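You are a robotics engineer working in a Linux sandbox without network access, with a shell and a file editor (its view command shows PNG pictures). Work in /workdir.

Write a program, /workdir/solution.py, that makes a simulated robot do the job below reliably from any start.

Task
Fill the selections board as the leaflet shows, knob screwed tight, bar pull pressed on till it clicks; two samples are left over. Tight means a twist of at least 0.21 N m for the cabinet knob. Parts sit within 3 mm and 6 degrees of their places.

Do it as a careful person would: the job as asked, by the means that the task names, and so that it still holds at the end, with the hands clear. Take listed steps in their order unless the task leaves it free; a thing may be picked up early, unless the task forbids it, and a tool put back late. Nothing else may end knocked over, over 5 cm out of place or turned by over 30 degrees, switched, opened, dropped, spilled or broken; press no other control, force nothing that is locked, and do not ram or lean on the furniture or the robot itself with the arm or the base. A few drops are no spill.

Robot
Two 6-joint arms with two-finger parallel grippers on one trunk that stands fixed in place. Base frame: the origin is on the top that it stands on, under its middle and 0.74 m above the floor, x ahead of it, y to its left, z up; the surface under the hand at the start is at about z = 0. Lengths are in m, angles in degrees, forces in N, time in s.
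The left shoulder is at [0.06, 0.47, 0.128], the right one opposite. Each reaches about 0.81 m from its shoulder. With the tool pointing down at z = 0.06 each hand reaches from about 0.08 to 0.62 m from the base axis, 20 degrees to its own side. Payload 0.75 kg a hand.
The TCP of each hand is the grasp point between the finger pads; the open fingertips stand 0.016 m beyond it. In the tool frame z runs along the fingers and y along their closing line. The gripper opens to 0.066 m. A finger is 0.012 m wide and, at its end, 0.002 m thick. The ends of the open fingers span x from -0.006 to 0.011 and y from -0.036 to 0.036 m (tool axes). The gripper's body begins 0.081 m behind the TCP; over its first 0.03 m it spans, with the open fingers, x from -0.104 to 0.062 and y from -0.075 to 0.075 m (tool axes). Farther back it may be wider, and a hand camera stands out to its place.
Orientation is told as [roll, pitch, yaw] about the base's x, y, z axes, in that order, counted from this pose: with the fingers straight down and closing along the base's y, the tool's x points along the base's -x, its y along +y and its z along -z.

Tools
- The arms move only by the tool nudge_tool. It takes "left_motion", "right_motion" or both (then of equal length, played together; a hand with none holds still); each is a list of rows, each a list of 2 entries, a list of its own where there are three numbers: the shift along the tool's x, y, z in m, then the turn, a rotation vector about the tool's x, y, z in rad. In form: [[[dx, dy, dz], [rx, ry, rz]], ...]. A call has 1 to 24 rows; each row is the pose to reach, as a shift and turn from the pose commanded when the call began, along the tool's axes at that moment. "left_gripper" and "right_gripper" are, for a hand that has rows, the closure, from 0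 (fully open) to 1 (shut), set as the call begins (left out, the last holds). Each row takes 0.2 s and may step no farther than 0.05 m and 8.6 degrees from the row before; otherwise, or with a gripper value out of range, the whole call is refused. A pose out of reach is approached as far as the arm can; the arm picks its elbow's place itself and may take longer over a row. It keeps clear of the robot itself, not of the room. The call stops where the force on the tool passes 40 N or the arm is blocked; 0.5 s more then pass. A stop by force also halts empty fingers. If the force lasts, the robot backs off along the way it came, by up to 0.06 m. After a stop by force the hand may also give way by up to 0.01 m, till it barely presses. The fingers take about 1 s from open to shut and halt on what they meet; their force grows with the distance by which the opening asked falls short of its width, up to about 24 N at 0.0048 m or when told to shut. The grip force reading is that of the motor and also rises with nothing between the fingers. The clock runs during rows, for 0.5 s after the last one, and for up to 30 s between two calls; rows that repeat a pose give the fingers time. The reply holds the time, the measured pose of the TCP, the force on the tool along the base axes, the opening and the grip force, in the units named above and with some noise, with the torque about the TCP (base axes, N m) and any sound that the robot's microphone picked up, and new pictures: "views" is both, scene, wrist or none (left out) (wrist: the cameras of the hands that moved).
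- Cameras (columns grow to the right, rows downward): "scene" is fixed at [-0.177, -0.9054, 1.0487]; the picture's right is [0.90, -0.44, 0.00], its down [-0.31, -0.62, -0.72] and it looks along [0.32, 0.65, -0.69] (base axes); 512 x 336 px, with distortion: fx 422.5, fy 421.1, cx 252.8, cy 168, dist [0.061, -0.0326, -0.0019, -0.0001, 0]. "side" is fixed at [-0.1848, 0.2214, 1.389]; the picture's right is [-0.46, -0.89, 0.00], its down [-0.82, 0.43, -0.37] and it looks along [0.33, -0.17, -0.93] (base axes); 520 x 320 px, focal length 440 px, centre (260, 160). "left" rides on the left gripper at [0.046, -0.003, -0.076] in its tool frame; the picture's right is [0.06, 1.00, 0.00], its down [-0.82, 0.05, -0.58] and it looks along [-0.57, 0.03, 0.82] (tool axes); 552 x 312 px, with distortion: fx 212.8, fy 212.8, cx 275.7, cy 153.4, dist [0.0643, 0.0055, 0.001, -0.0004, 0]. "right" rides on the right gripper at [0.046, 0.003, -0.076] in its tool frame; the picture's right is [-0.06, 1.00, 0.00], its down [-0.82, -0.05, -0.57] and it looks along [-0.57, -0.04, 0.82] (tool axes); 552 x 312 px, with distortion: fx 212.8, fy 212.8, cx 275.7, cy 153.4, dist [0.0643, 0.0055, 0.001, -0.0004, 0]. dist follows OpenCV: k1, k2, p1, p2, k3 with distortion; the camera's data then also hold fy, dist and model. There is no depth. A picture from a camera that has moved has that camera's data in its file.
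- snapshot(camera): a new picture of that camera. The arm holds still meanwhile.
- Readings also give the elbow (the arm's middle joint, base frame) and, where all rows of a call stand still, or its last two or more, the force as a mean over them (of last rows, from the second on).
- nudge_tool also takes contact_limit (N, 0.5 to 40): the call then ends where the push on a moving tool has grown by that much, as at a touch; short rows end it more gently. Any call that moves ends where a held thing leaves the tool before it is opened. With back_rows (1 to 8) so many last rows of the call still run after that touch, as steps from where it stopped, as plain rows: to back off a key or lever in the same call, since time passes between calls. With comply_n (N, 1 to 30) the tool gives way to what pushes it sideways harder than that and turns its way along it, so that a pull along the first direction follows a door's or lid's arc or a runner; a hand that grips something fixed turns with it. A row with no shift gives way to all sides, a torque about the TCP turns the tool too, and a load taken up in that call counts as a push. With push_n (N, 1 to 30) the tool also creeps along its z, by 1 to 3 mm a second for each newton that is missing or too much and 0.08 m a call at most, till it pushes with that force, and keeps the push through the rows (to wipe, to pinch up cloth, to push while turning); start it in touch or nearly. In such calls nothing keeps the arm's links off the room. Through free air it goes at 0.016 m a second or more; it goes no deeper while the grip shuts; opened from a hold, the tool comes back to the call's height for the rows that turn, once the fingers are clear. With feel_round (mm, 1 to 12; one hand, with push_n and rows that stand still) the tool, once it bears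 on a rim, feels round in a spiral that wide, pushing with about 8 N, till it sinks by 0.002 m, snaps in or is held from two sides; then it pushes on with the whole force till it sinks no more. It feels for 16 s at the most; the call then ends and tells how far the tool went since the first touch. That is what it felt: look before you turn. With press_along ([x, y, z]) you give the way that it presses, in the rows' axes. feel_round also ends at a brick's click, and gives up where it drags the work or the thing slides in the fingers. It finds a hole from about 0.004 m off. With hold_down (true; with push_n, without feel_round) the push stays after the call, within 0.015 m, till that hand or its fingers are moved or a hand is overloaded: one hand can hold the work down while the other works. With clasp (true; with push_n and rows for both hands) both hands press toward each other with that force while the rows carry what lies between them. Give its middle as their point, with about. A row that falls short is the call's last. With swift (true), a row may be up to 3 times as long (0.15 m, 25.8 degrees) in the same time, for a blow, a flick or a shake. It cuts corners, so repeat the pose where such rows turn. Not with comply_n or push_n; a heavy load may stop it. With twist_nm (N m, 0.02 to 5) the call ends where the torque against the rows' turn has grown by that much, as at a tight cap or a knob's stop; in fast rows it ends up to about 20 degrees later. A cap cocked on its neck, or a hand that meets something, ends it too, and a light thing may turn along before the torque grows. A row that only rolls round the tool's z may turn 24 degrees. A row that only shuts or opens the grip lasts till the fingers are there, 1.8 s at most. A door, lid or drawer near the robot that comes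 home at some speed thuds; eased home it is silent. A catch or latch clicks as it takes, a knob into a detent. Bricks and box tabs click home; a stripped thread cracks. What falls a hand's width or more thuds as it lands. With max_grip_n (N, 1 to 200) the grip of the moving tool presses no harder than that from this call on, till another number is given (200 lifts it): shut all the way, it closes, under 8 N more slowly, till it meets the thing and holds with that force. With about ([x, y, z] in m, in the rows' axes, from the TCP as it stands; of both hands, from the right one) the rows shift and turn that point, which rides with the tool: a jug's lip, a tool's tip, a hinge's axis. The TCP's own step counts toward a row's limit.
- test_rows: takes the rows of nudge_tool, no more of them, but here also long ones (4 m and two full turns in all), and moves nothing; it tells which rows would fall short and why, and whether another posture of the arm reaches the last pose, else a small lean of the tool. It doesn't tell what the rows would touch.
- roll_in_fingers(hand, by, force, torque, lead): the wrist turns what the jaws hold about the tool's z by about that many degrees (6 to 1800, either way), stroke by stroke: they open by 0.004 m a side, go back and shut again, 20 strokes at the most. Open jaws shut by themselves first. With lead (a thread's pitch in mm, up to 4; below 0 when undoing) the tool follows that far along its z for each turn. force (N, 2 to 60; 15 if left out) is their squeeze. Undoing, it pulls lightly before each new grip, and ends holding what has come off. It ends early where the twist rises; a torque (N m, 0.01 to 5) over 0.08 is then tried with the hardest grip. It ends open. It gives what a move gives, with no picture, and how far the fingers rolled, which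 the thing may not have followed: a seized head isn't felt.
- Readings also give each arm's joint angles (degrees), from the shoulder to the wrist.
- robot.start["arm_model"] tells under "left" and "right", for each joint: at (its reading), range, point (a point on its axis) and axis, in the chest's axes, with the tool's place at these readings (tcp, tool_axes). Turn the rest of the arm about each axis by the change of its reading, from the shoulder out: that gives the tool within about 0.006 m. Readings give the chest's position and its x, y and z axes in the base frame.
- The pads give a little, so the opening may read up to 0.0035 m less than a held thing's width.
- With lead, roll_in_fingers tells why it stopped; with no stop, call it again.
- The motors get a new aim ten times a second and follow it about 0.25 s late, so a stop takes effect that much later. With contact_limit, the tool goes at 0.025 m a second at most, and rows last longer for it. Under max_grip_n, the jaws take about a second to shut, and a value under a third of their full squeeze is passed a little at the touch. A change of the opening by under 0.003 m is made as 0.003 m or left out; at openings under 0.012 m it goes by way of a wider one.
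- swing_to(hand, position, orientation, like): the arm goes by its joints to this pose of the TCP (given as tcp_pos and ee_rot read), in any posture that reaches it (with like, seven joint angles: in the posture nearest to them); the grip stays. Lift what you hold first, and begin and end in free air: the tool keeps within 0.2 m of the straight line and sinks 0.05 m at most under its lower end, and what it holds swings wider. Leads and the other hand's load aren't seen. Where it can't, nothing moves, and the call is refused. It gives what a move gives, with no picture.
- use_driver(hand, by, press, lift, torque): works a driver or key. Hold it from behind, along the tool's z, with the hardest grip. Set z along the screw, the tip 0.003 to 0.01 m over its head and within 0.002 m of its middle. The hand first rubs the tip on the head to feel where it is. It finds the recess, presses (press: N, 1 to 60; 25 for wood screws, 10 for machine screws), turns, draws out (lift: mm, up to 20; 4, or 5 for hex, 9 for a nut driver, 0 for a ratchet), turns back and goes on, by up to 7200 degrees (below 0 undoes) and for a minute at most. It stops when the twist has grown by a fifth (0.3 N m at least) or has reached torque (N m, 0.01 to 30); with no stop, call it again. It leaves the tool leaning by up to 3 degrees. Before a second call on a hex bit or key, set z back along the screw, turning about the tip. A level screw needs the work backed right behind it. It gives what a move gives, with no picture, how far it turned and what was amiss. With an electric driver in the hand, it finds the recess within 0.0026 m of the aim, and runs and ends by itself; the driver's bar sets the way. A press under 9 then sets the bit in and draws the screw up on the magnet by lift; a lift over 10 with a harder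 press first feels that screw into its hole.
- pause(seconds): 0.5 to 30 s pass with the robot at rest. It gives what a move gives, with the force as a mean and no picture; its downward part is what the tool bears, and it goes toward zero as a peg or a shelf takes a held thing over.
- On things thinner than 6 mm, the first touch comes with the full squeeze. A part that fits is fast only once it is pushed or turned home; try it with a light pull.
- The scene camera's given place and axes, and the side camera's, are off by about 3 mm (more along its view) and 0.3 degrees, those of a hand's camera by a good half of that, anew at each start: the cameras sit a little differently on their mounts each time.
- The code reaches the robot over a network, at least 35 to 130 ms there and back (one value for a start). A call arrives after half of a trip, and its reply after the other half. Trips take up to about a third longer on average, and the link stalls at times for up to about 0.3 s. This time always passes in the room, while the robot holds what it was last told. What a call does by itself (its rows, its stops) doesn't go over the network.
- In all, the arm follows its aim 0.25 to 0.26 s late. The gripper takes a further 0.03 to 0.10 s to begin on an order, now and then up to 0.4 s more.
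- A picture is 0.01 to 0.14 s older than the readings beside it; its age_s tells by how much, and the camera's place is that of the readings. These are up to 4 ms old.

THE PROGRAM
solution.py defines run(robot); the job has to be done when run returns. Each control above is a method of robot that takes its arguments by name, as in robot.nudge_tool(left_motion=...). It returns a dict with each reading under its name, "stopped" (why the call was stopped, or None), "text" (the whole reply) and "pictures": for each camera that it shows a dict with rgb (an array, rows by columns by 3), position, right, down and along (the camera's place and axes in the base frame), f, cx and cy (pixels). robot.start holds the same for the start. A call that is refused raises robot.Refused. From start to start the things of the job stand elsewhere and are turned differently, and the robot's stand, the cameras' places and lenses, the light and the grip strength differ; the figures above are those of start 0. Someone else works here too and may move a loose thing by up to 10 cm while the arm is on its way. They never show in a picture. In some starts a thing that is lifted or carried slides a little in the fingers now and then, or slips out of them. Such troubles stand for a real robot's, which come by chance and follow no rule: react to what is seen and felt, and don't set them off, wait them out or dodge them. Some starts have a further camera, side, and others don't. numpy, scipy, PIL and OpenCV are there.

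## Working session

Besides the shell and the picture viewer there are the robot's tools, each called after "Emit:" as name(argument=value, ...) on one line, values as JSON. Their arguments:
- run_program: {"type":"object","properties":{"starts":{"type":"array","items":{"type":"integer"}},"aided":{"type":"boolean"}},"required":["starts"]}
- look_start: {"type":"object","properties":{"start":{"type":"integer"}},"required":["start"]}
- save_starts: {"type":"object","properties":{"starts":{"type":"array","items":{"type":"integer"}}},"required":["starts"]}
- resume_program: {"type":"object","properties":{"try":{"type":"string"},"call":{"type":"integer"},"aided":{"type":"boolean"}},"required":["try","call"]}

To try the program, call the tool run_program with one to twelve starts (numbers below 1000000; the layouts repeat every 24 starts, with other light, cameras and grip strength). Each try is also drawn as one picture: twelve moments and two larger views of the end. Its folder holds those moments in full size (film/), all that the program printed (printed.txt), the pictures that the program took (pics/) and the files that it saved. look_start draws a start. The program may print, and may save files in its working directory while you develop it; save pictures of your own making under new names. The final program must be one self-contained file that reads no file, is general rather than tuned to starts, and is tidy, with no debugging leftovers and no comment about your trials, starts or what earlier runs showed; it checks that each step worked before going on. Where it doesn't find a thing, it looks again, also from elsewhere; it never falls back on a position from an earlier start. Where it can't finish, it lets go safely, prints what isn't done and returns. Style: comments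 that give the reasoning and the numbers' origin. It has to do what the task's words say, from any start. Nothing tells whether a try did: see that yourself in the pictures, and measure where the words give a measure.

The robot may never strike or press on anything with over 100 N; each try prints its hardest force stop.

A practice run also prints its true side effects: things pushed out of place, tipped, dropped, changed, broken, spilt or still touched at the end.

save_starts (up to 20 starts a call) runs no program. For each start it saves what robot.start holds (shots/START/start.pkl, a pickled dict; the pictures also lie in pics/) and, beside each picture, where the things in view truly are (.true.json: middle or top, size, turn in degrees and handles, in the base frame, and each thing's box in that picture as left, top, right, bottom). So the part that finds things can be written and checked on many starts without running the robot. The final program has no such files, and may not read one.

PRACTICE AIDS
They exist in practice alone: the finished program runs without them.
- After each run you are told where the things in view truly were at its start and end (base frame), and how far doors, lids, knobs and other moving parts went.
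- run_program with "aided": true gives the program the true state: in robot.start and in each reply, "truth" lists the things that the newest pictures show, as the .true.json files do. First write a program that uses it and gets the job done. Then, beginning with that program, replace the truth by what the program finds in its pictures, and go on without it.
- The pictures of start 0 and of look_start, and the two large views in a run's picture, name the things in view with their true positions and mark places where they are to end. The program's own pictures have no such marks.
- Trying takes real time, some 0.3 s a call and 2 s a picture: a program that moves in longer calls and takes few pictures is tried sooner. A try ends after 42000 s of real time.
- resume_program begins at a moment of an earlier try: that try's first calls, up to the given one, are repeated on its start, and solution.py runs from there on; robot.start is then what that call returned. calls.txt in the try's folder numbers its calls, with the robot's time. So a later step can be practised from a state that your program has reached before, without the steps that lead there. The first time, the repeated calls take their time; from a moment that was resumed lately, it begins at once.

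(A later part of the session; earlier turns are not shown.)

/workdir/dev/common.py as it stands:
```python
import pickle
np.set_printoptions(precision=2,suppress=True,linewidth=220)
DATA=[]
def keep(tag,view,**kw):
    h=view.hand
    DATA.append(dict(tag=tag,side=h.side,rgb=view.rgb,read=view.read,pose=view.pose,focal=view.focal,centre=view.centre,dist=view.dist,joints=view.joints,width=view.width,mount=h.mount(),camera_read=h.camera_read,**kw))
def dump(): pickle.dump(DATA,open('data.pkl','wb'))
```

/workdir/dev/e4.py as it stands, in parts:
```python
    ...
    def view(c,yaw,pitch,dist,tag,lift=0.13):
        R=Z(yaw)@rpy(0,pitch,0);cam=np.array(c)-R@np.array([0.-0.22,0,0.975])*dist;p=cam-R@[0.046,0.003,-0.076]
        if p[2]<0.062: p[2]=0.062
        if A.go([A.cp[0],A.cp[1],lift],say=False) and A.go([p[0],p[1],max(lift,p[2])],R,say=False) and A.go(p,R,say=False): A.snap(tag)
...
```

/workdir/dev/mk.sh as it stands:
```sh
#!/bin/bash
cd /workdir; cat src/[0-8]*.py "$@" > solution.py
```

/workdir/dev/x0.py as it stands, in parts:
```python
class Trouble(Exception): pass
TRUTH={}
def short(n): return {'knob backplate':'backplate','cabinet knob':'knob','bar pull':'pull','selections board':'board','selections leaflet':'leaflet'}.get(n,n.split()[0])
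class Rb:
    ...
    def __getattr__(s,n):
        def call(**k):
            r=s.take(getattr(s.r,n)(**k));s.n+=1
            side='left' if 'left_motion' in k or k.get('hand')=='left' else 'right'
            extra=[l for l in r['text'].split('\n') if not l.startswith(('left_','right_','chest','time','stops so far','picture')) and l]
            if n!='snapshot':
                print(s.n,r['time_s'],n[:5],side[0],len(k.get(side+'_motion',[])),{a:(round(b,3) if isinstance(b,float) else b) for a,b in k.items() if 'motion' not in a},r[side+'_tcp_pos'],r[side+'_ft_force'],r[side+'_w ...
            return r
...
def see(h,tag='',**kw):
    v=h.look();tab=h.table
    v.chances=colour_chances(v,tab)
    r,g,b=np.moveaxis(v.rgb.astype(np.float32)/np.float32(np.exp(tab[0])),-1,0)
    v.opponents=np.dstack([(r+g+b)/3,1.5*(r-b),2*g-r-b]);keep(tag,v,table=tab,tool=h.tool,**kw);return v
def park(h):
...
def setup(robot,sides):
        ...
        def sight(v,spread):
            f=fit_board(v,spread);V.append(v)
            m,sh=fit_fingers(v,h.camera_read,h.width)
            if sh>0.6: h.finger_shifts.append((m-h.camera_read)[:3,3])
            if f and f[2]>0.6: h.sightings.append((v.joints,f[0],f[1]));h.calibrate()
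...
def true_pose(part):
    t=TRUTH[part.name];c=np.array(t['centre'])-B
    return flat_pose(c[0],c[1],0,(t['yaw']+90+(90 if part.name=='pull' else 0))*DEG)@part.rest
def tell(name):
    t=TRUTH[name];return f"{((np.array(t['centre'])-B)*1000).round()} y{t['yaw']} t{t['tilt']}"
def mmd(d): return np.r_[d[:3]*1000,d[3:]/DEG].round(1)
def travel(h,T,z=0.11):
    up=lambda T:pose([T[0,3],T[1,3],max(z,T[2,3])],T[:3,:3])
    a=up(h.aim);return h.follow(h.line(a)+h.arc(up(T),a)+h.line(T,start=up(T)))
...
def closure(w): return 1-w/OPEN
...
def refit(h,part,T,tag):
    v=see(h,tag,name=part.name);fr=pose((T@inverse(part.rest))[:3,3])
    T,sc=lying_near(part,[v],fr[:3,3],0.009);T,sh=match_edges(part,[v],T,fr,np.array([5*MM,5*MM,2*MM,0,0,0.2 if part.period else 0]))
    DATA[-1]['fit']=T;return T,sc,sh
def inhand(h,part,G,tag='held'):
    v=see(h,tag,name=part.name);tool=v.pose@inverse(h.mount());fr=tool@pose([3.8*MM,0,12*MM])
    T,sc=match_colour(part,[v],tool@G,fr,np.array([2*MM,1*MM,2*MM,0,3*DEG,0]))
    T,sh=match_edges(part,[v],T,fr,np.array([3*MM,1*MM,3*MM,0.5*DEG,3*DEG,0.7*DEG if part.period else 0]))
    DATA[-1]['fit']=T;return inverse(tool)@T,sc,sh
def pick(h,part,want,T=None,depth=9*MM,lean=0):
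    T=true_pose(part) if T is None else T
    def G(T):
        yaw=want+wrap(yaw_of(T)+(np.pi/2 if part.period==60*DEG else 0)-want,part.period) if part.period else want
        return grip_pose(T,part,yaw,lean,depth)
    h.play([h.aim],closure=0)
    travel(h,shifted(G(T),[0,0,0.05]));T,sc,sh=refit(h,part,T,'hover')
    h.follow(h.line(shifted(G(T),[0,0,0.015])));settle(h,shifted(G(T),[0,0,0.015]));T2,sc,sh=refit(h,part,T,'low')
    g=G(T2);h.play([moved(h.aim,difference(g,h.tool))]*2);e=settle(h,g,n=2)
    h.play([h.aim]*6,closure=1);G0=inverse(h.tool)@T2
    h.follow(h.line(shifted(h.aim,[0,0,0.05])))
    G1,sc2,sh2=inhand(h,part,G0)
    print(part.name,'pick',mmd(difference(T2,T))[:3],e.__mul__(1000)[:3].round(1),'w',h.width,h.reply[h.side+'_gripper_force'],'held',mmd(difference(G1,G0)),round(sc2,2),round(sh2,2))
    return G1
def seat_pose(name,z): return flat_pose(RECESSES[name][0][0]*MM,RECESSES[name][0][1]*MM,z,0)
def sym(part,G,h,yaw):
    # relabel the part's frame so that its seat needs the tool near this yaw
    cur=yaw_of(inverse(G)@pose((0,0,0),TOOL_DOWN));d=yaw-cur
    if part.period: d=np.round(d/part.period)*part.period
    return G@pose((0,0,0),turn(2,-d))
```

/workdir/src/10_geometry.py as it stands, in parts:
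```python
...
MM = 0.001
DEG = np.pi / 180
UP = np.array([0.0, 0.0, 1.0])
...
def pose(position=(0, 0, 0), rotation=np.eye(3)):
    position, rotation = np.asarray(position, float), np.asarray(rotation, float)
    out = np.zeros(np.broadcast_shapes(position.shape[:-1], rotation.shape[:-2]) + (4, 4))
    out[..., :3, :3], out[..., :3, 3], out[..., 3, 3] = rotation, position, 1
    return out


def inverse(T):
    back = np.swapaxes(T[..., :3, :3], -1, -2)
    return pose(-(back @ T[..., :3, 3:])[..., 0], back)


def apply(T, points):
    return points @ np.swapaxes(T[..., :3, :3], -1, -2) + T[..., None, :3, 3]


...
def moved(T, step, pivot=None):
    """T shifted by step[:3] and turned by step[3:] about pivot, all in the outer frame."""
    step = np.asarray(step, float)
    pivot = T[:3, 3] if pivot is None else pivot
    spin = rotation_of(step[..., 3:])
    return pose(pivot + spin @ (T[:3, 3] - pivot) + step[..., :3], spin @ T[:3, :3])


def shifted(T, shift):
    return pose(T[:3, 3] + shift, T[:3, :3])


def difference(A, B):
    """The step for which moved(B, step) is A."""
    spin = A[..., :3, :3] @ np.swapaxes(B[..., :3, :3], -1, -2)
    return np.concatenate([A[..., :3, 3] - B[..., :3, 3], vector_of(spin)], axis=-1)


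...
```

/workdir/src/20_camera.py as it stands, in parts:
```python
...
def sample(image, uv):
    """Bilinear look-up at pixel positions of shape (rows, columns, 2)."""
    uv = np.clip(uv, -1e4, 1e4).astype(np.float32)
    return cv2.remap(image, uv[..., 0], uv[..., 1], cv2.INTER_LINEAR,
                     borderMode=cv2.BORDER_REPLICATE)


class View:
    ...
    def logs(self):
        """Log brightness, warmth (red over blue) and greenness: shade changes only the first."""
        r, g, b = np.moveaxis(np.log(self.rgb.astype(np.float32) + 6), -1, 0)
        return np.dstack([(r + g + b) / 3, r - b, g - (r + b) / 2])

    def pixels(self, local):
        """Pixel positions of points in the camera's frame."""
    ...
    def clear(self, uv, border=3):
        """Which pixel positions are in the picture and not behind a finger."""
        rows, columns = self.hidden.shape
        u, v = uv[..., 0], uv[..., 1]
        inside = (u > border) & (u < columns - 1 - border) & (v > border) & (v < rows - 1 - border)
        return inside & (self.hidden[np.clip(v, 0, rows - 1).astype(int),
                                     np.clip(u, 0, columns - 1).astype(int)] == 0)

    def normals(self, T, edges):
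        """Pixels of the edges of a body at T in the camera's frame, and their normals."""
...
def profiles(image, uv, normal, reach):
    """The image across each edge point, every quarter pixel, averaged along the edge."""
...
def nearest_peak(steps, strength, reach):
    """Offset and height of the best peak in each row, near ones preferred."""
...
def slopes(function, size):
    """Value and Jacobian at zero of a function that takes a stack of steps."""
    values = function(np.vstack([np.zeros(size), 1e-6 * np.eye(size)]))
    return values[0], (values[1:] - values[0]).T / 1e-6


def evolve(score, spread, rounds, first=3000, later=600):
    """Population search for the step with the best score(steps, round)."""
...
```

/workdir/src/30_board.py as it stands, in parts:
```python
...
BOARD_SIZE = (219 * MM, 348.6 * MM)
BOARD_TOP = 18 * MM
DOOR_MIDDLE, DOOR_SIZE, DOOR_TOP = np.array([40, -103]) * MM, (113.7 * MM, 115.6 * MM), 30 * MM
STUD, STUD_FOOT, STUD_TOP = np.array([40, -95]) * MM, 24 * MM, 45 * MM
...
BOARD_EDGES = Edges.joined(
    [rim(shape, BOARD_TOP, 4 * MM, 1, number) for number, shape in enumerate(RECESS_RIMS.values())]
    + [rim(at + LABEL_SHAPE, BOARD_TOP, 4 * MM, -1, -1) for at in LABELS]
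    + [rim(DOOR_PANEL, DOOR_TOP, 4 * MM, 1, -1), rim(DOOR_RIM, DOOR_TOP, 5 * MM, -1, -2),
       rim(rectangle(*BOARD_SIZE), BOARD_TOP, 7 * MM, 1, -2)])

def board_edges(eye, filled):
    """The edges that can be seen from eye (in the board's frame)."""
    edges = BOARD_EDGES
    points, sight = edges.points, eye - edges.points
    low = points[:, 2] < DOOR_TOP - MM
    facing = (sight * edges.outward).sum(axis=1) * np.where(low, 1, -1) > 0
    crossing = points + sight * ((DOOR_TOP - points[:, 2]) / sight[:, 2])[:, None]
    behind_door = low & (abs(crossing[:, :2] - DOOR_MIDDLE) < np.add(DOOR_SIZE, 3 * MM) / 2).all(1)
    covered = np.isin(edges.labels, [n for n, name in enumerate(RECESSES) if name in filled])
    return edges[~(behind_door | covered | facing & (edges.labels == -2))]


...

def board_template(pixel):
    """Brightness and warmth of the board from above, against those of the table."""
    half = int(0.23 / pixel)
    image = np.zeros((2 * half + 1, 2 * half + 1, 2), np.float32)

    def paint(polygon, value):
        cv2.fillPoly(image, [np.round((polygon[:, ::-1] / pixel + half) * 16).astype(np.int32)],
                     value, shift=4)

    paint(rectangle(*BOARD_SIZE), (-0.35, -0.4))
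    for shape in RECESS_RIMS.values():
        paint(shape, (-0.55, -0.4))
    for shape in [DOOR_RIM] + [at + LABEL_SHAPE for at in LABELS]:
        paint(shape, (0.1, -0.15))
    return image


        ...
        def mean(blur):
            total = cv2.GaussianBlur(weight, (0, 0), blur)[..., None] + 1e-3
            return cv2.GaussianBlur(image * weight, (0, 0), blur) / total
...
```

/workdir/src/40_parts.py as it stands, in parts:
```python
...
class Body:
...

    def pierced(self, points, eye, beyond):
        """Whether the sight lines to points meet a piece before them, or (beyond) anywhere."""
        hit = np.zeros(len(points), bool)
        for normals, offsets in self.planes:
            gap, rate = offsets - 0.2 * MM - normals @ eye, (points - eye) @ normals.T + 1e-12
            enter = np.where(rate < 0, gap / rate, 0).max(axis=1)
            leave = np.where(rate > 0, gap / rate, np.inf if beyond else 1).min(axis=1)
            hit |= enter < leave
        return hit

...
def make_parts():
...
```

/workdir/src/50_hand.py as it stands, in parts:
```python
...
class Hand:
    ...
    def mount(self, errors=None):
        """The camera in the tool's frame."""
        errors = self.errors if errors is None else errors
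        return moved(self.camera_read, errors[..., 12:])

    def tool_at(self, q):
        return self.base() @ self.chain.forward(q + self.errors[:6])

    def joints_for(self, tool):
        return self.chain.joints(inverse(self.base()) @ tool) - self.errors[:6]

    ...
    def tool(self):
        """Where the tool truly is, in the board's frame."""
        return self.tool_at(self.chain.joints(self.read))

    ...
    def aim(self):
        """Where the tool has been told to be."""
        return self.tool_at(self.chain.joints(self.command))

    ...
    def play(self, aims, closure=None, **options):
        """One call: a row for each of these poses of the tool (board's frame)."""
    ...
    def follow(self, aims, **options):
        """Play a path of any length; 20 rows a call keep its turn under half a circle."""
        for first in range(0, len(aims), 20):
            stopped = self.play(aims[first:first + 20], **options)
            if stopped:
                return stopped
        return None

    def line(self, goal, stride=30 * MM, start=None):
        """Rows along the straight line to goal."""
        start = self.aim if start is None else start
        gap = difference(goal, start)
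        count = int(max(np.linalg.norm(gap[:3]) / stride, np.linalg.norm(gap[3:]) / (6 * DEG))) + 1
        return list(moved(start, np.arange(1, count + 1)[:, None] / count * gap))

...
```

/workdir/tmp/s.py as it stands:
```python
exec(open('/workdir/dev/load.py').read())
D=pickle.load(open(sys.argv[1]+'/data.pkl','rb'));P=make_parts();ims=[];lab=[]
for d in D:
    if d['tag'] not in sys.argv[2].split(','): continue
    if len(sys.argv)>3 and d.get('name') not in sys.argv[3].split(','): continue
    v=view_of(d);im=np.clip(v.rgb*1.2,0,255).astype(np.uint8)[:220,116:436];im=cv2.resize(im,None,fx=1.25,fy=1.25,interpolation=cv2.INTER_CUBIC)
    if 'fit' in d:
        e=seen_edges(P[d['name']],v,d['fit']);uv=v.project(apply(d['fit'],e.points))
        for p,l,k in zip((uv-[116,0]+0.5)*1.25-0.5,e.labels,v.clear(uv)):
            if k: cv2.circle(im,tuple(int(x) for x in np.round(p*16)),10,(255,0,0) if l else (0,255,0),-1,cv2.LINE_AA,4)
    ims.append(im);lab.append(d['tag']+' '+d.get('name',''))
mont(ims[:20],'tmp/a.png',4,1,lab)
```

```bash
cd /workdir
python3 - <<'E'
p='/workdir/src/30_board.py';s=open(p).read()
a=s.index('def board_edges');b=s.index('def board_template')
s=s[:a]+'''def board_edges(eye, blockers):
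    """The edges that can be seen from eye, past these (body, pose) pairs; all in the board's frame."""
    edges = BOARD_EDGES
    points, sight = edges.points, eye - edges.points
    low = points[:, 2] < DOOR_TOP - MM
    facing = (sight * edges.outward).sum(axis=1) * np.where(low, 1, -1) > 0
    crossing = points + sight * ((DOOR_TOP - points[:, 2]) / sight[:, 2])[:, None]
    hidden = low & (abs(crossing[:, :2] - DOOR_MIDDLE) < np.add(DOOR_SIZE, 3 * MM) / 2).all(1)
    for body, T in blockers:
        local = apply(inverse(T), np.vstack([eye, points]))
        hidden |= body.pierced(local[1:], local[0], False, 2 * MM)
    return edges[~(hidden | facing & (edges.labels == -2))]


def fit_board(view, camera, spread, pivot, blockers=()):
    """The camera's pose in the board's frame that lays the board's edges on the picture.

    The search begins at camera, which may be off by spread (shift, and turn about pivot).
    Returns the pose, its information matrix and the share of the edge points found."""
    edges = board_edges(camera[:3, 3], blockers)
    bright = view.logs()[..., 0].copy()
    uv, normal = view.normals(inverse(camera), edges)
    seen = view.clear(uv)
    if seen.sum() < 25:
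        return camera, None, 0.0
    every = 1 + seen.sum() // 200
    points, normal = edges.points[seen][::every], normal[seen][::every]
    doubt = view.focal[0] * max(spread[3:].max(), spread[0] / np.linalg.norm(camera[:3, 3] - pivot))
    blurs = [blur for blur in (5, 5, 4, 3, 3, 2, 2, 1.5, 1.5, 1, 1) if blur < 1.5 + doubt / 2]
    gradients = {}
    for blur in set(blurs):
        smooth = cv2.GaussianBlur(bright, (0, 0), blur)
        free = cv2.dilate(view.hidden, np.ones((int(2 * blur) + 1,) * 2, np.uint8)) == 0
        gradients[blur] = np.dstack([cv2.Sobel(smooth, cv2.CV_32F, 1 - k, k, scale=blur / 8) * free
                                     for k in (0, 1)])

    def score(steps, number):
        uv = view.pixels(apply(inverse(moved(camera, steps, pivot)), points))
        rise = (sample(gradients[blurs[number]], uv) * normal).sum(axis=-1)
        return np.tanh(rise / 0.05).mean(axis=1)

    def misses(cameras):
        return ((view.pixels(apply(inverse(cameras), points)) - found) * normal).sum(axis=-1)

    step = evolve(score, spread, len(blurs), *((6000, 1200) if spread[3] > DEG else (1000, 300)))
    for reach in (3, 2, 2, 2):
        uv, normal = view.normals(inverse(moved(camera, step, pivot)), edges)
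        seen = view.clear(uv)
        if seen.sum() < 25:
            return camera, None, 0.0
        points, uv, normal = edges.points[seen], uv[seen], normal[seen]
        offset, height = nearest_peak(*profiles(bright, uv, normal, reach), reach)
        found = uv + offset[:, None] * normal
        trust = np.clip(height / 0.12, 0, 1) * (height > 0.03)
        for _ in range(3):
            miss, jacobian = slopes(lambda steps: misses(moved(camera, step + steps, pivot)), 6)
            weight = trust / (1 + (miss / (0.2 * reach)) ** 2)
            step = step - np.linalg.solve(jacobian.T @ (jacobian * weight[:, None]) + np.diag(spread**-2),
                                          jacobian.T @ (weight * miss) + step / spread**2)
    camera = moved(camera, step, pivot)
    miss, jacobian = slopes(lambda steps: misses(moved(camera, steps)), 6)
    # Neighbouring edge points err together, hence 0.5 px where a single one gives 0.2 px.
    information = jacobian.T @ (jacobian * weight[:, None]) / 0.5**2 + 100 * np.eye(6)
    return camera, information, np.mean((abs(miss) < 0.7) & (trust > 0.2))


'''+s[b:]
s=s.replace("BOARD_TOP = 18 * MM\n","BOARD_TOP, RECESS_FLOOR = 18 * MM, 12 * MM\n")
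open(p,'w').write(s)
p='/workdir/src/40_parts.py';s=open(p).read()
s=s.replace("def pierced(self, points, eye, beyond):","def pierced(self, points, eye, beyond, margin=-0.2 * MM):").replace("offsets - 0.2 * MM - normals","offsets + margin - normals")
open(p,'w').write(s)
p='/workdir/dev/x0.py';s=open(p).read()
s=s.replace("f=fit_board(v,spread);V.append(v)","f=fit_board(v,v.pose,np.repeat(spread,3),v.pose[:3,3]+0.1*v.pose[:3,2]);V.append(v)")
s=s.replace("if not l.startswith(('left_','right_',","if 'joints allow' not in l and not l.startswith(('left_','right_',")
s=s.replace("""    h.follow(h.line(shifted(G(T),[0,0,0.015])));""","""    if sc<0.4:
        print('moved');T=true_pose(part);travel(h,shifted(G(T),[0,0,0.05]));T,sc,sh=refit(h,part,T,'hover')
    h.follow(h.line(shifted(G(T),[0,0,0.015])));""")
s+='''
BOARD=[pose()];SEATED=[]
def sight_board(h,v,blockers,at,wide):
    b=BOARD[0];cam=inverse(b)@v.pose
    spread=np.array([4*MM,4*MM,0.7*MM,0.15*DEG,0.15*DEG,1*DEG] if wide else [1*MM,1*MM,0.7*MM,0.15*DEG,0.15*DEG,0.25*DEG])
    c,info,share=fit_board(v,cam,spread,at,[(body,inverse(b)@T) for body,T in blockers]+SEATED)
    if share>0.5: BOARD[0]=v.pose@inverse(c)
    return share
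SIDEWAYS=np.array([1,0,0,1,0,1])*2*DEG
def descent(h,aim,up=None):
    """rows of the standard approach that ends at aim"""
    up=UP if up is None else up
    heights=np.array([30,30,30,26,22,18,13.5,9,4.5,0,0])*MM;side=np.array([1,1,1,2/3,1/3,0,0,0,0,0,0])
    q=h.joints_for(pose(aim[:3,3]+heights[:,None]*up,aim[:3,:3]))-side[:,None]*SIDEWAYS
    rows=list(h.tool_at(q));return h.line(shifted(h.aim,0.02*up))+h.line(rows[0],start=shifted(h.aim,0.02*up))+rows[1:]
'''
open(p,'w').write(s)
E
cat > dev/x1.py <<'E'
def insert(h,p,G,out):
    name=p.name;seat=seat_pose(name,RECESS_FLOOR)
    goal=lambda z:BOARD[0]@shifted(seat,[0,0,z])@inverse(G)
    travel(h,goal(0.05));G,sc,sh=inhand(h,p,G,'over');v=LAST[0];s0=sight_board(h,v,[(p.body,h.tool@G)],seat[:3,3],True)
    lead=np.zeros(6);lead[2]=0.001
    for attempt in range(4):
        for k in range(6):
            h.play(descent(h,moved(goal(0.0085),lead)))
            b0=BOARD[0];G0=G
            G,sc,sh=inhand(h,p,G,'hover');v=LAST[0];tool=v.pose@inverse(h.mount());s1=sight_board(h,v,[(p.body,tool@G)],seat[:3,3],False)
            e=difference(tool,b0@shifted(seat,[0,0,0.0085])@inverse(G0));lead-=e*(1 if k+attempt==0 else 0.7)
            e=difference(inverse(BOARD[0])@tool@G,shifted(seat,[0,0,0.0085]))
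            print(' ',name,k,mmd(e),round(sh,2),round(s1,2),mmd(difference(BOARD[0]@seat,seat)),(difference(G,G0)*1000)[:3].round(1),file=out)
            if np.hypot(*e[:2])<0.3*MM and abs(e[2])<MM and (abs(e[5])<0.2*DEG or not p.period): break
        h.play(descent(h,moved(goal(0.0040),lead)));r1=mmd(difference(inverse(BOARD[0])@h.tool@G,seat))
        h.play(h.line(shifted(h.aim,[0,0,-0.007]),0.002)+[shifted(h.aim,[0,0,-0.007])]);r2=mmd(difference(inverse(BOARD[0])@h.tool@G,seat))
        print(name,k+1,r1[[0,1,2,5]],r2[[0,1,2,5]],h.force,'IN' if r2[2]<2.5 else '')
        if r2[2]<2.5: break
    return G
def run(robot):
    robot,H=setup(robot,['left']);P=make_parts();h=H['left'];out=open('detail.txt','w')
    try:
      for name,yaw in(('oak',0),('walnut',0),('marble',-90),('granite',-90)):
        p=P[name];G=pick(h,p,-20*DEG if 'a' in name[:2] and name!='marble' else -60*DEG);G=sym(p,G,h,yaw*DEG)
        for rep in range(3):
            G=insert(h,p,G,out)
            if rep<2: h.follow(h.line(shifted(h.tool,[0,0,0.03])))
        h.play([h.aim]*3,closure=closure(0.055));h.follow(h.line(shifted(h.tool,[0,0,0.05])));see(h,'after',name=name);print(tell(name),tell('board'))
        SEATED.append((p.body,seat_pose(name,RECESS_FLOOR)))
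    finally: dump()
E
sed -i 's/keep(tag,v,table=tab,tool=h.tool,\*\*kw);return v/keep(tag,v,table=tab,tool=h.tool,**kw);LAST[0]=v;return v/; s/^TRUTH={}/TRUTH={};LAST=[0]/' dev/x0.py
dev/mk.sh dev/common.py dev/x0.py dev/x1.py
```

```text
(no output)
```

Emit:
run_program(starts=[15,18], aided=true)

```text
start 15: the program ran to its end; ended at 608 s after 411 calls; force stops 59, the hardest at 78 N; side effects: none; picture: runs/012_start15/film.png
truly, at the start (base frame, m): oak flooring sample middle [0.264, 0.475, 0.01], turned 63.0 degrees; walnut flooring sample middle [0.313, 0.284, 0.01], turned -89.0 degrees; marble counter sample middle [0.068, 0.239, 0.01], turned 19.0 degrees; granite counter sample middle [0.182, 0.307, 0.01], turned -65.0 degrees; teal hexagon tile middle [0.012, -0.155, 0.009], turned -51.0 degrees; orange hexagon tile middle [0.324, -0.187, 0.009], turned 100.0 degrees; green paint puck middle [0.417, -0.383, 0.009], turned -27.0 degrees; blue paint puck middle [0.074, -0.077, 0.009], turned 100.0 degrees; yellow paint puck middle [0.296, -0.258, 0.009], turned 62.0 degrees; knob backplate middle [0.264, -0.368, 0.005], turned -151.0 degrees; cabinet knob middle [0.477, -0.23, 0.015], turned -109.0 degrees; bar pull middle [0.19, -0.394, 0.007], turned -22.0 degrees; selections board middle [0.255, 0.04, 0.023], turned -90.0 degrees; selections leaflet middle [0.554, 0.039, 0.133], turned -90.0 degrees; pink paint puck middle [0.172, -0.26, 0.009], turned -90.0 degrees; ash flooring sample middle [0.31, 0.35, 0.01], turned -90.0 degrees
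truly, at the end (base frame, m): oak flooring sample middle [0.288, 0.177, 0.022], turned 91.0 degrees; walnut flooring sample middle [0.391, 0.277, 0.01], turned -89.0 degrees; marble counter sample middle [0.323, 0.043, 0.022], turned 1.0 degrees; granite counter sample middle [0.255, 0.019, 0.028], turned -89.0 degrees; teal hexagon tile middle [0.012, -0.155, 0.009], turned -51.0 degrees; orange hexagon tile middle [0.324, -0.187, 0.009], turned 100.0 degrees; green paint puck middle [0.417, -0.383, 0.009], turned -27.0 degrees; blue paint puck middle [0.074, -0.077, 0.009], turned 100.0 degrees; yellow paint puck middle [0.296, -0.258, 0.009], turned 62.0 degrees; knob backplate middle [0.264, -0.368, 0.005], turned -151.0 degrees; cabinet knob middle [0.477, -0.23, 0.015], turned -109.0 degrees; bar pull middle [0.19, -0.394, 0.007], turned -22.0 degrees; selections board middle [0.251, 0.041, 0.023], turned -89.0 degrees; selections leaflet middle [0.554, 0.039, 0.133], turned -90.0 degrees; pink paint puck middle [0.172, -0.26, 0.009], turned -90.0 degrees; ash flooring sample middle [0.31, 0.35, 0.01], turned -90.0 degrees
oak pick [ 0.5 -0.3 -0.1] [-0.   0.6 -0.2] w 0.045 33.2 held [-0.3  0.2 -0.3  0.1  0.1 -0.3] 0.95 1.0
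oak 3 [ 0.1  0.3  2.7 -0. ] [ 0.3  0.1 -0.9  0.1] [ 1.  -1.6 13.3] IN
oak 6 [0.7 0.5 4.6 0. ] [ 0.9 -0.2 -0.9 -0. ] [-0.6  0.5 11.5] IN
oak 6 [0.3 0.3 4.7 0. ] [ 0.1  0.3 -0.9  0.1] [ 1.6 -0.7 11.7] IN
[ 39. 135.  22.] y90.0 t0 [ 0.  0. 23.] y-90.0 t0
walnut pick [ 9.5 -9.1 -0.6] [-0.4 -0.5 -0.5] w 0.0 25.8 held [-5.1 -0.3 -4.2  0.  -5.   0.1] 0.1 0.46
walnut 6 [ 0.1 -0.5  4.5  0.1] [ 0.2 -0.4 -1.5  0.1] [ 0.4  0.  11.4] IN
walnut 6 [ 0.2 -0.8  4.1 -0. ] [-0.1 -0.6 -1.4 -0.2] [ 0.6 -1.8  9.1] IN
walnut 6 [0.9 0.1 3.9 0.1] [ 0.5  0.4 -2.3  0.1] [ 1.4 -0.9  9.6] IN
[136. 237.  10.] y-89.0 t0 [-4.  1. 23.] y-89.0 t0
marble pick [0.1 0.  0.2] [ 0.3  0.9 -0. ] w 0.0442 33.7 held [-0.3  1.   0.2 -0.1 -1.1 -0.2] 0.61 1.0
marble 6 [-1.  -1.   4.5 -0.1] [-0.6 -1.1 -1.1  0. ] [0.  0.  8.5] IN
marble 5 [-0.3 -1.4  5.  -0.3] [-0.4 -1.1  2.9 -0.2] [ 2.  -1.8 13.8] 
marble 6 [ 0.9  0.5  5.6 -0.1] [-0.2  0.1 -1.2 -0.2] [ 1.9 -1.2  6.9] IN
marble 6 [ 0.1  0.   4.9 -0.3] [-0.2 -0.3 -0.8 -0.3] [-2.   3.3  6.1] IN
[68.  3. 22.] y1.0 t0 [-4.  1. 23.] y-89.0 t0
granite pick [ 0.  -0.1 -0.1] [-0.9  0.9 -1.5] w 0.0442 33.2 held [-0.4 -0.5 -0.1 -0.1  1.5  0.1] 0.94 1.0
granite 6 [10.7  0.6 15.2  0.8] [11.  -1.8 14.7  1. ] [-1.5 12.2 34.8] 
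granite 6 [ 3.2 -3.8 15.1  0.5] [ 3.8 -5.2 15.3  0.6] [-2.2  4.4 10.5] 
granite 6 [ 3.5 -3.4 15.2  0.4] [ 3.1 -4.1 15.1  0.2] [-0.3  5.4 11.6] 
granite 6 [ 3.  -0.4 15.4  0.1] [ 3.3 -2.6 14.9  0. ] [1.1 1.2 6.7] 
granite 6 [ 4.9 -2.  14.5  0.2] [ 5.1 -2.2 14.3 -0.1] [-4.  11.1 13.3] 
granite 6 [-3.3  3.1 15.9 -2.6] [-3.4  0.8 15.4 -2.8] [-0.9  3.8  8.5] 
granite 6 [ 2.3 -3.  14.7  1.1] [ 2.3 -3.3 14.6  0.8] [-3.7  7.3 11.8] 
granite 6 [-1.  -2.9 14.7 -0.5] [-1.  -3.1 14.4 -0.4] [-3.5 10.4 13. ] 
granite 6 [ 4.3  1.3 14.9  1.2] [ 4.8  0.8 15.2  0.1] [-2.1  9.7 10.9] 
granite 6 [ 0.7  4.3 17.4 -2.3] [ 0.4  2.8 17.3 -2.6] [-0.2  1.9  7.8] 
granite 6 [ 1.2 -1.4 15.1  0.3] [ 1.4 -1.4 14.9  0.1] [-2.9 10.3 11.6] 
granite 6 [ 0.1  5.1 16.8 -0.2] [ 0.2  5.  16.2 -0.2] [-3.4 13.  13.6] 
[  0. -21.  28.] y-89.0 t0 [-4.  1. 23.] y-89.0 t0

start 18: the program ran to its end; ended at 515 s after 372 calls; force stops 68, the hardest at 67 N; side effects: none; picture: runs/012_start18/film.png
truly, at the start (base frame, m): oak flooring sample middle [0.374, 0.464, 0.01], turned -14.0 degrees; walnut flooring sample middle [0.289, 0.282, 0.01], turned -93.0 degrees; marble counter sample middle [0.035, 0.277, 0.01], turned -70.0 degrees; granite counter sample middle [0.072, 0.16, 0.01], turned -12.0 degrees; teal hexagon tile middle [0.44, -0.249, 0.009], turned -100.0 degrees; orange hexagon tile middle [0.18, -0.405, 0.009], turned -94.0 degrees; green paint puck middle [0.333, -0.24, 0.009], turned 58.0 degrees; blue paint puck middle [0.099, -0.224, 0.009], turned -99.0 degrees; yellow paint puck middle [0.254, -0.374, 0.009], turned -48.0 degrees; knob backplate middle [0.085, -0.343, 0.005], turned 40.0 degrees; cabinet knob middle [0.023, -0.199, 0.015], turned -71.0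 degrees; bar pull middle [0.399, -0.352, 0.007], turned -166.0 degrees; selections leaflet middle [0.512, 0.077, 0.133], turned -95.0 degrees; selections board middle [0.255, 0.04, 0.023], turned -90.0 degrees; pink paint puck middle [0.172, -0.26, 0.009], turned -90.0 degrees; ash flooring sample middle [0.31, 0.35, 0.01], turned -90.0 degrees
truly, at the end (base frame, m): oak flooring sample middle [0.297, 0.161, 0.022], turned 91.0 degrees; walnut flooring sample middle [0.297, 0.094, 0.022], turned -89.0 degrees; marble counter sample middle [0.33, 0.027, 0.022], turned -89.0 degrees; granite counter sample middle [0.263, 0.004, 0.028], turned 4.0 degrees; teal hexagon tile middle [0.44, -0.249, 0.009], turned -100.0 degrees; orange hexagon tile middle [0.18, -0.405, 0.009], turned -94.0 degrees; green paint puck middle [0.333, -0.24, 0.009], turned 58.0 degrees; blue paint puck middle [0.099, -0.224, 0.009], turned -99.0 degrees; yellow paint puck middle [0.254, -0.374, 0.009], turned -48.0 degrees; knob backplate middle [0.085, -0.343, 0.005], turned 40.0 degrees; cabinet knob middle [0.023, -0.199, 0.015], turned -71.0 degrees; bar pull middle [0.399, -0.352, 0.007], turned -166.0 degrees; selections board middle [0.259, 0.025, 0.023], turned -89.0 degrees; selections leaflet middle [0.512, 0.077, 0.133], turned -95.0 degrees; pink paint puck middle [0.172, -0.26, 0.009], turned -90.0 degrees; ash flooring sample middle [0.31, 0.35, 0.01], turned -90.0 degrees
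oak pick [-0.  -0.4 -0.2] [-0.3  0.3 -0.1] w 0.0451 32.9 held [-0.5 -0.3  0.2  0.1  0.2 -0. ] 0.97 1.0
oak 6 [0.1 0.2 5.1 0.1] [ 0.8 -0.3 -1.   0.1] [ 2.4 -2.7 11.3] IN
oak 3 [ 0.1 -0.7  4.4 -0. ] [ 0.3 -0.6 -0.9 -0. ] [ 0.1  2.8 12.9] IN
oak 6 [ 0.5 -0.3  4.3  0.1] [ 0.4 -0.6 -0.6 -0. ] [ 0.1 -0.4 11.1] IN
[ 40. 135.  22.] y90.0 t0 [ 0.  0. 23.] y-90.0 t0
walnut pick [ 0.4  0.2 -0. ] [0.7 0.6 0.3] w 0.0451 32.8 held [-0.3  1.3 -0.2 -0.   0.1  0. ] 0.95 0.99
walnut 6 [-0.1 -1.3  4.9 -0. ] [ 0.5  0.1 -0.6  0.2] [ 0.7 -0.2 10.3] IN
walnut 3 [ 0.4  0.1  4.5 -0.1] [ 0.4  0.2 -0.6 -0.1] [-0.1  0.4  9.6] IN
walnut 2 [ 0.9 -0.5  4.7  0.1] [ 0.8 -0.4 -0.6 -0. ] [ 0.1  0.  11.5] IN
[40. 68. 22.] y-90.0 t0 [ 0.  0. 23.] y-90.0 t0
marble pick [ 0.1 -0.2  0.7] [ 0.2 -0.2 -0. ] w 0.0442 33.2 held [-0.3  0.2 -0.  -0.1 -0.  -0.1] 0.8 1.0
marble 6 [-0.  -0.7  3.9  0.2] [ 0.1 -0.6 -0.9  0.2] [ 3.5 -5.4  8.7] IN
marble 2 [0.2 0.2 4.1 0.1] [ 0.2 -0.4 -1.2  0.1] [ 2.9 -4.7  8.4] IN
marble 6 [-0.   0.3  4.3 -0.1] [-0.4 -0.4 -0.9  0. ] [ 2.7 -4.4  9.6] IN
[72.  0. 22.] y-90.0 t0 [ 0.  0. 23.] y-90.0 t0
granite pick [0.  0.5 0.8] [ 0.3 -0.3  0.5] w 0.0442 32.5 held [-0.6  0.1  0.   0.   2.5 -0.1] 0.97 1.0
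granite 6 [ 9.6 -0.4 11.7  0.4] [ 9.8 -2.4 10.7  0.5] [ 0.2  6.6 27.8] 
granite 6 [ 0.2 -4.8 13.6  0.7] [ 1.4 -6.  13.7  0.7] [-0.3 -0.1  6.7] 
granite 6 [ 6.5 -2.5 15.1 -0.6] [ 6.6 -2.5 15.1 -0.7] [-0.1  1.3  8.7] 
granite 6 [ 0.3 -3.9 17.6 -0.2] [ 0.5 -3.9 17.7 -0.2] [-0.4  3.3 11.5] 
granite 6 [ 2.9 -5.7 14.9  2.7] [ 3.2 -6.  14.8  1.9] [-0.4  4.3 10. ] 
granite 6 [ 7.7  4.  17.8 -0.6] [ 7.9  3.7 17.9 -0.7] [-2.   5.9 13.4] 
granite 6 [-1.5 -2.9 15.8  0.7] [-1.2 -3.3 15.9  0.3] [-2.3  8.9 11.6] 
granite 6 [-3.4 -1.8 17.6 -0.8] [-3.3 -1.8 17.5 -0.9] [-1.2  7.5 11.4] 
granite 6 [ 2.5  2.1 16.6 -1.4] [ 3.1  1.9 16.9 -2. ] [-2.5 11.  11.6] 
granite 6 [ 1.8 -2.6 15.4 -0. ] [ 2.4 -2.8 15.4 -0.4] [-2.7  5.1  7.7] 
granite 6 [ 0.4 -0.7 14.7 -0. ] [ 0.3 -0.6 14.5 -0.1] [-2.3  9.   9.7] 
granite 6 [-0.4 -2.1 15.2  0. ] [-0.  -2.3 15.1 -0.6] [-4.1 11.5 12. ] 
[  8. -36.  28.] y4.0 t0 [  4. -15.  23.] y-89.0 t0
```

```bash
cd /workdir && head -40 runs/012_start15/detail.txt
```

```text
  oak 0 [ 2.  -1.5  5.9 -0.2 -0.7 -0.2] 1.0 0.87 [-0.1  0.   0.2 -0.   0.  -0.1] [ 0.3 -0.  -0.1]
  oak 1 [ 0.6  0.2  0.5 -0.2 -0.1  0.3] 1.0 0.85 [-0.2  0.1  0.2 -0.1  0.  -0.1] [ 0.3 -0.  -0.1]
  oak 2 [ 0.1 -0.1  0.3 -0.3 -0.1 -0.1] 1.0 0.89 [-0.2  0.   0.1 -0.1  0.  -0. ] [-0. -0.  0.]
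  oak 0 [ 3.2 -1.4  5.9 -0.5 -0.8 -0.1] 1.0 0.88 [-0.2  0.3  0.2 -0.1  0.  -0. ] [ 0.3  0.  -0.2]
  oak 1 [-1.   0.8  0.7 -0.   0.1  0.1] 1.0 0.89 [-0.2  0.2  0.1 -0.1  0.1 -0. ] [ 0.2  0.  -0.1]
  oak 2 [-0.6 -0.6 -0.6 -0.1  0.1 -0.2] 1.0 0.89 [-0.4  0.1  0.1 -0.1  0.1 -0. ] [ 0.1 -0.  -0. ]
  oak 3 [ 0.4 -0.1  1.1  0.   0.1  0.3] 1.0 0.91 [-0.3  0.2  0.1 -0.1  0.1 -0. ] [-0.1  0.   0. ]
  oak 4 [ 0.6 -0.4 -0.2  0.2 -0.1 -0.2] 1.0 0.89 [-0.2  0.   0.  -0.1  0.1  0. ] [ 0. -0. -0.]
  oak 5 [-0.6  0.8 -0.9 -0.1 -0.2 -0.1] 1.0 0.89 [-0.3  0.2  0.1 -0.2  0.1 -0. ] [-0.  0. -0.]
  oak 0 [ 2.2 -1.1  6.  -0.4 -0.5 -0. ] 1.0 0.95 [-0.4  0.1  0.  -0.1  0.1  0. ] [ 0.2  0.  -0.1]
  oak 1 [ 0.4 -0.7  0.8 -0.2 -0.6 -0.1] 1.0 0.9 [-0.4  0.2 -0.1 -0.2  0.1  0. ] [ 0.3  0.  -0.1]
  oak 2 [ 0.4  0.2 -0.8  0.3  0.1 -0. ] 1.0 0.96 [-0.5  0.2  0.  -0.2  0.1  0. ] [-0.1 -0.   0. ]
  oak 3 [-0.3  0.3 -0.2  0.1 -0.1  0.1] 1.0 0.87 [-0.4  0.4  0.2 -0.2  0.1  0. ] [-0. -0. -0.]
  oak 4 [ 0.1 -0.4  0.1  0.1  0.1 -0.2] 1.0 0.93 [-0.5  0.2  0.  -0.2  0.1  0. ] [0. 0. 0.]
  oak 5 [-0.4 -0.6 -0.4 -0.3  0.1  0.2] 1.0 0.91 [-0.5  0.2  0.  -0.2  0.1 -0. ] [-0. -0.  0.]
  walnut 0 [ 2.3 -0.3  5.7 -0.5 -0.6  0. ] 0.05 1.0 [-0.2  0.2 -0.2 -0.1  0.1 -0. ] [0.2 0.5 0.2]
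  walnut 1 [ 1.4 -1.3  0.9  0.2  0.6 -0. ] 0.17 1.0 [-0.2 -0.  -0.3 -0.1  0.1 -0. ] [ 0.  -0.5 -0.6]
  walnut 2 [-0.7  0.6 -0.  -0.2 -0.6  0.1] 0.06 1.0 [-0.4 -0.1 -0.2 -0.1  0.1 -0. ] [ 0.   0.3 -0.2]
  walnut 3 [-0.4 -0.5  0.8 -0.1  0.3 -0.1] 0.09 1.0 [-0.2  0.  -0.2 -0.1  0.1 -0. ] [ 0.1 -0.  -0.2]
  walnut 4 [-1.1  0.8  1.6  0.2  1.4 -0.2] 0.19 1.0 [-0.3  0.  -0.1 -0.1  0.1 -0. ] [ 0.9  0.3 -1.2]
  walnut 5 [-0.5 -0.2 -0.  -0.1  0.1 -0.1] 0.14 1.0 [-0.3  0.2 -0.2 -0.1  0.  -0. ] [-0.1  0.1  0.1]
  walnut 0 [ 1.  -0.2  5.1 -0.4  0.2 -0.1] 0.09 1.0 [-0.3  0.2 -0.2 -0.1  0.   0. ] [0.9 0.4 0.7]
  walnut 1 [-2.2 -0.1  0.1 -0.2  2.5  0. ] 0.19 1.0 [-0.3  0.2 -0.2 -0.   0.   0. ] [ 1.9 -0.  -0.2]
  walnut 2 [-0.6 -1.1  0.1  0.   0.5  0.1] 0.19 1.0 [-0.3  0.  -0.  -0.1  0.   0. ] [ 0.8 -0.   0.1]
  walnut 3 [ 0.3  1.1 -0.5  0.3  1.5 -0.3] 0.08 1.0 [-0.3  0.3 -0.1 -0.  -0.   0. ] [ 0.3 -0.3  1.2]
  walnut 4 [-0.4 -0.9  0.1 -0.1  0.4  0.2] 0.06 1.0 [-0.3  0.2 -0.1 -0.  -0.   0. ] [ 0.3 -0.   0.1]
  walnut 5 [-0.2 -0.4 -1.  -0.  -0.3  0. ] 0.09 1.0 [-0.3  0.1 -0.  -0.  -0.   0. ] [ 0.6 -0.1  1.1]
  walnut 0 [ 2.3 -1.8  5.9 -0.5 -0.5 -0.2] 0.19 1.0 [-0.2  0.  -0.2 -0.1 -0.  -0. ] [-0.3 -0.   0.7]
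  walnut 1 [ 0.4  0.4 -1.4 -0.1  0.3 -0.1] 0.11 1.0 [-0.2  0.1 -0.1 -0.1 -0.  -0. ] [ 0.  -0.5  0.4]
  walnut 2 [ 0.9  0.8 -0.1 -0.1 -0.5  0.1] 0.11 0.98 [-0.2  0.2 -0.2 -0.1 -0.  -0. ] [-0.3 -0.1  0.8]
  walnut 3 [ 0.5 -0.8  0.7  0.   0.6  0.1] 0.11 1.0 [-0.   0.1 -0.2 -0.  -0.  -0. ] [ 0.3 -0.1 -0.6]
  walnut 4 [-0.4 -0.2  0.6  0.1 -0.4 -0.1] 0.14 1.0 [-0.3  0.1 -0.2 -0.  -0.  -0. ] [-0.3  0.3  0.1]
  walnut 5 [-0.6  0.6 -1.2 -0.1 -0.1 -0. ] 0.06 1.0 [-0.2  0.2 -0.2 -0.  -0.  -0. ] [0.1 0.2 0.5]
  marble 0 [ 1.7 -0.8  6.1 -0.6 -0.4 -0. ] 1.0 0.9 [-4.   2.6  0.1  0.  -0.   1.2] [ 0.1 -0.  -0.2]
  marble 1 [ 0.5  0.4 -1.  -0.   0.1  0.2] 0.99 0.9 [-3.9  2.9  0.1  0.   0.   1.1] [-0.1 -0.   0. ]
  marble 2 [ 0.4  0.2 -0.   0.2 -0.2  0. ] 1.0 0.92 [-3.9  2.6  0.2  0.   0.   1.1] [ 0.1 -0.  -0. ]
  marble 3 [-1.2  0.2 -0.9  0.   0.1 -0.3] 1.0 0.94 [-3.9  2.5  0.1  0.1  0.1  1.2] [-0.  0.  0.]
  marble 4 [ 1.   0.2  1.6 -0.  -0.1  0.2] 1.0 0.93 [-3.9  2.6  0.2  0.   0.1  1.1] [ 0.1 -0.  -0.1]
  marble 5 [-0.2 -0.1 -0.1  0.1  0.1  0.1] 1.0 0.91 [-4.   2.8  0.2  0.1  0.1  1.1] [0. 0. 0.]
  marble 0 [ 2.2 -0.8  6.1  1.9 -0.6 -0.3] 1.0 0.94 [-4.1  2.6  0.1  0.   0.   1.1] [ 0.2  0.1 -0.3]
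```

```bash
cd /workdir && grep granite runs/012_start18/detail.txt | head -8; grep -B2 "stopped" runs/012_start18/log.txt | head -8 | cut -c1-260; python3 tmp/s.py runs/012_start18 over,hover granite; python3 - <<'E'
import cv2
a=cv2.imread('/workdir/tmp/a.png');cv2.imwrite('/workdir/tmp/a.png',a[:550])
E
```

```text
  granite 0 [ 3.7  3.4  9.1  1.4 -0.4  0. ] 0.57 0.93 [ 0.1  0.6 -0.8 -0.  -0.  -0. ] [ 3.1  0.5 -3.8]
  granite 1 [ 1.   1.4  1.7 -2.5  0.2 -0.2] 0.65 0.92 [ 0.   0.8 -0.6 -0.1 -0.   0. ] [ 1.4  0.7 -1.8]
  granite 2 [ 0.   2.3  5.6  3.1  0.1 -0.2] 0.59 0.92 [ 0.2  0.6 -0.5 -0.  -0.1 -0. ] [ 2.7  0.8 -3.4]
  granite 3 [-0.4 -3.3  8.1  0.3 -0.3  0.4] 0.31 0.94 [ 0.1  0.6 -0.5 -0.  -0.1 -0. ] [-2.2 -0.2 -3.6]
  granite 4 [ 0.9  1.6 -3.4 -2.9 -0.2 -0.3] 0.41 0.92 [-0.   0.6 -0.4 -0.  -0.1 -0. ] [-1.3 -0.8  6.9]
  granite 5 [-0.8  2.7  5.   6.4  0.2  0.1] 0.61 0.93 [ 0.1  0.7 -0.5  0.  -0.1 -0. ] [ 5.1  0.4 -5.9]
  granite 0 [ 2.3 -2.7  5.9 -1.4 -0.3 -0.2] 0.36 0.91 [ 0.2  0.9 -0.5  0.  -0.1 -0. ] [-1.3  1.1 -3.6]
  granite 1 [ 2.8  5.3 12.9  2.7 -0.2  0.1] 0.54 0.91 [ 0.1  0.8 -0.4  0.  -0.1 -0. ] [ 4.7  2.2 -8. ]
214 322.6 nudge l 12 {} [0.2719, 0.0299, 0.0373] [-0.2, 9.8, 27.7] 0.0442 []
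216 325.8 nudge l 12 {} [0.2681, 0.0234, 0.0352] [-1.5, 13.1, 32.2] 0.0442 []
218 328.8 nudge l 12 {} [0.2666, 0.0365, 0.0353] [0.5, -1.4, -0.2] 0.0442 ['stopped in row 11 (left hand): the force on the tool passed its limit at 51 N (the readings are from after the stop); the commanded pose is now the measured one']
220 332.1 nudge l 12 {} [0.2638, 0.0246, 0.0358] [-2.5, 2.9, -0.6] 0.0442 ['stopped in row 12 (left hand): the force on the tool passed its limit at 44 N (the readings are from after the stop); the commanded pose is now the measured one']
222 335.1 nudge l 13 {} [0.262, 0.0251, 0.0356] [-2.3, 4.6, -1.5] 0.0442 ['stopped in row 12 (left hand): the force on the tool passed its limit at 45 N (the readings are from after the stop); the commanded pose is now the measured one']
223 336.9 nudge l 5 {} [0.2631, 0.0239, 0.0357] [-0.3, -0.1, 6.7] 0.0442 []
224 339.9 nudge l 12 {} [0.2607, 0.0237, 0.0359] [-1.6, 2.1, -0.3] 0.0442 ['stopped in row 12 (left hand): the force on the tool passed its limit at 40 N (the readings are from after the stop); the commanded pose is now the measured one']
226 343.2 nudge l 13 {} [0.259, 0.0291, 0.0356] [0.7, -0.8, 0.9] 0.0442 ['stopped in row 13 (left hand): the force on the tool passed its limit at 42 N (the readings are from after the stop); the commanded pose is now the measured one']
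```

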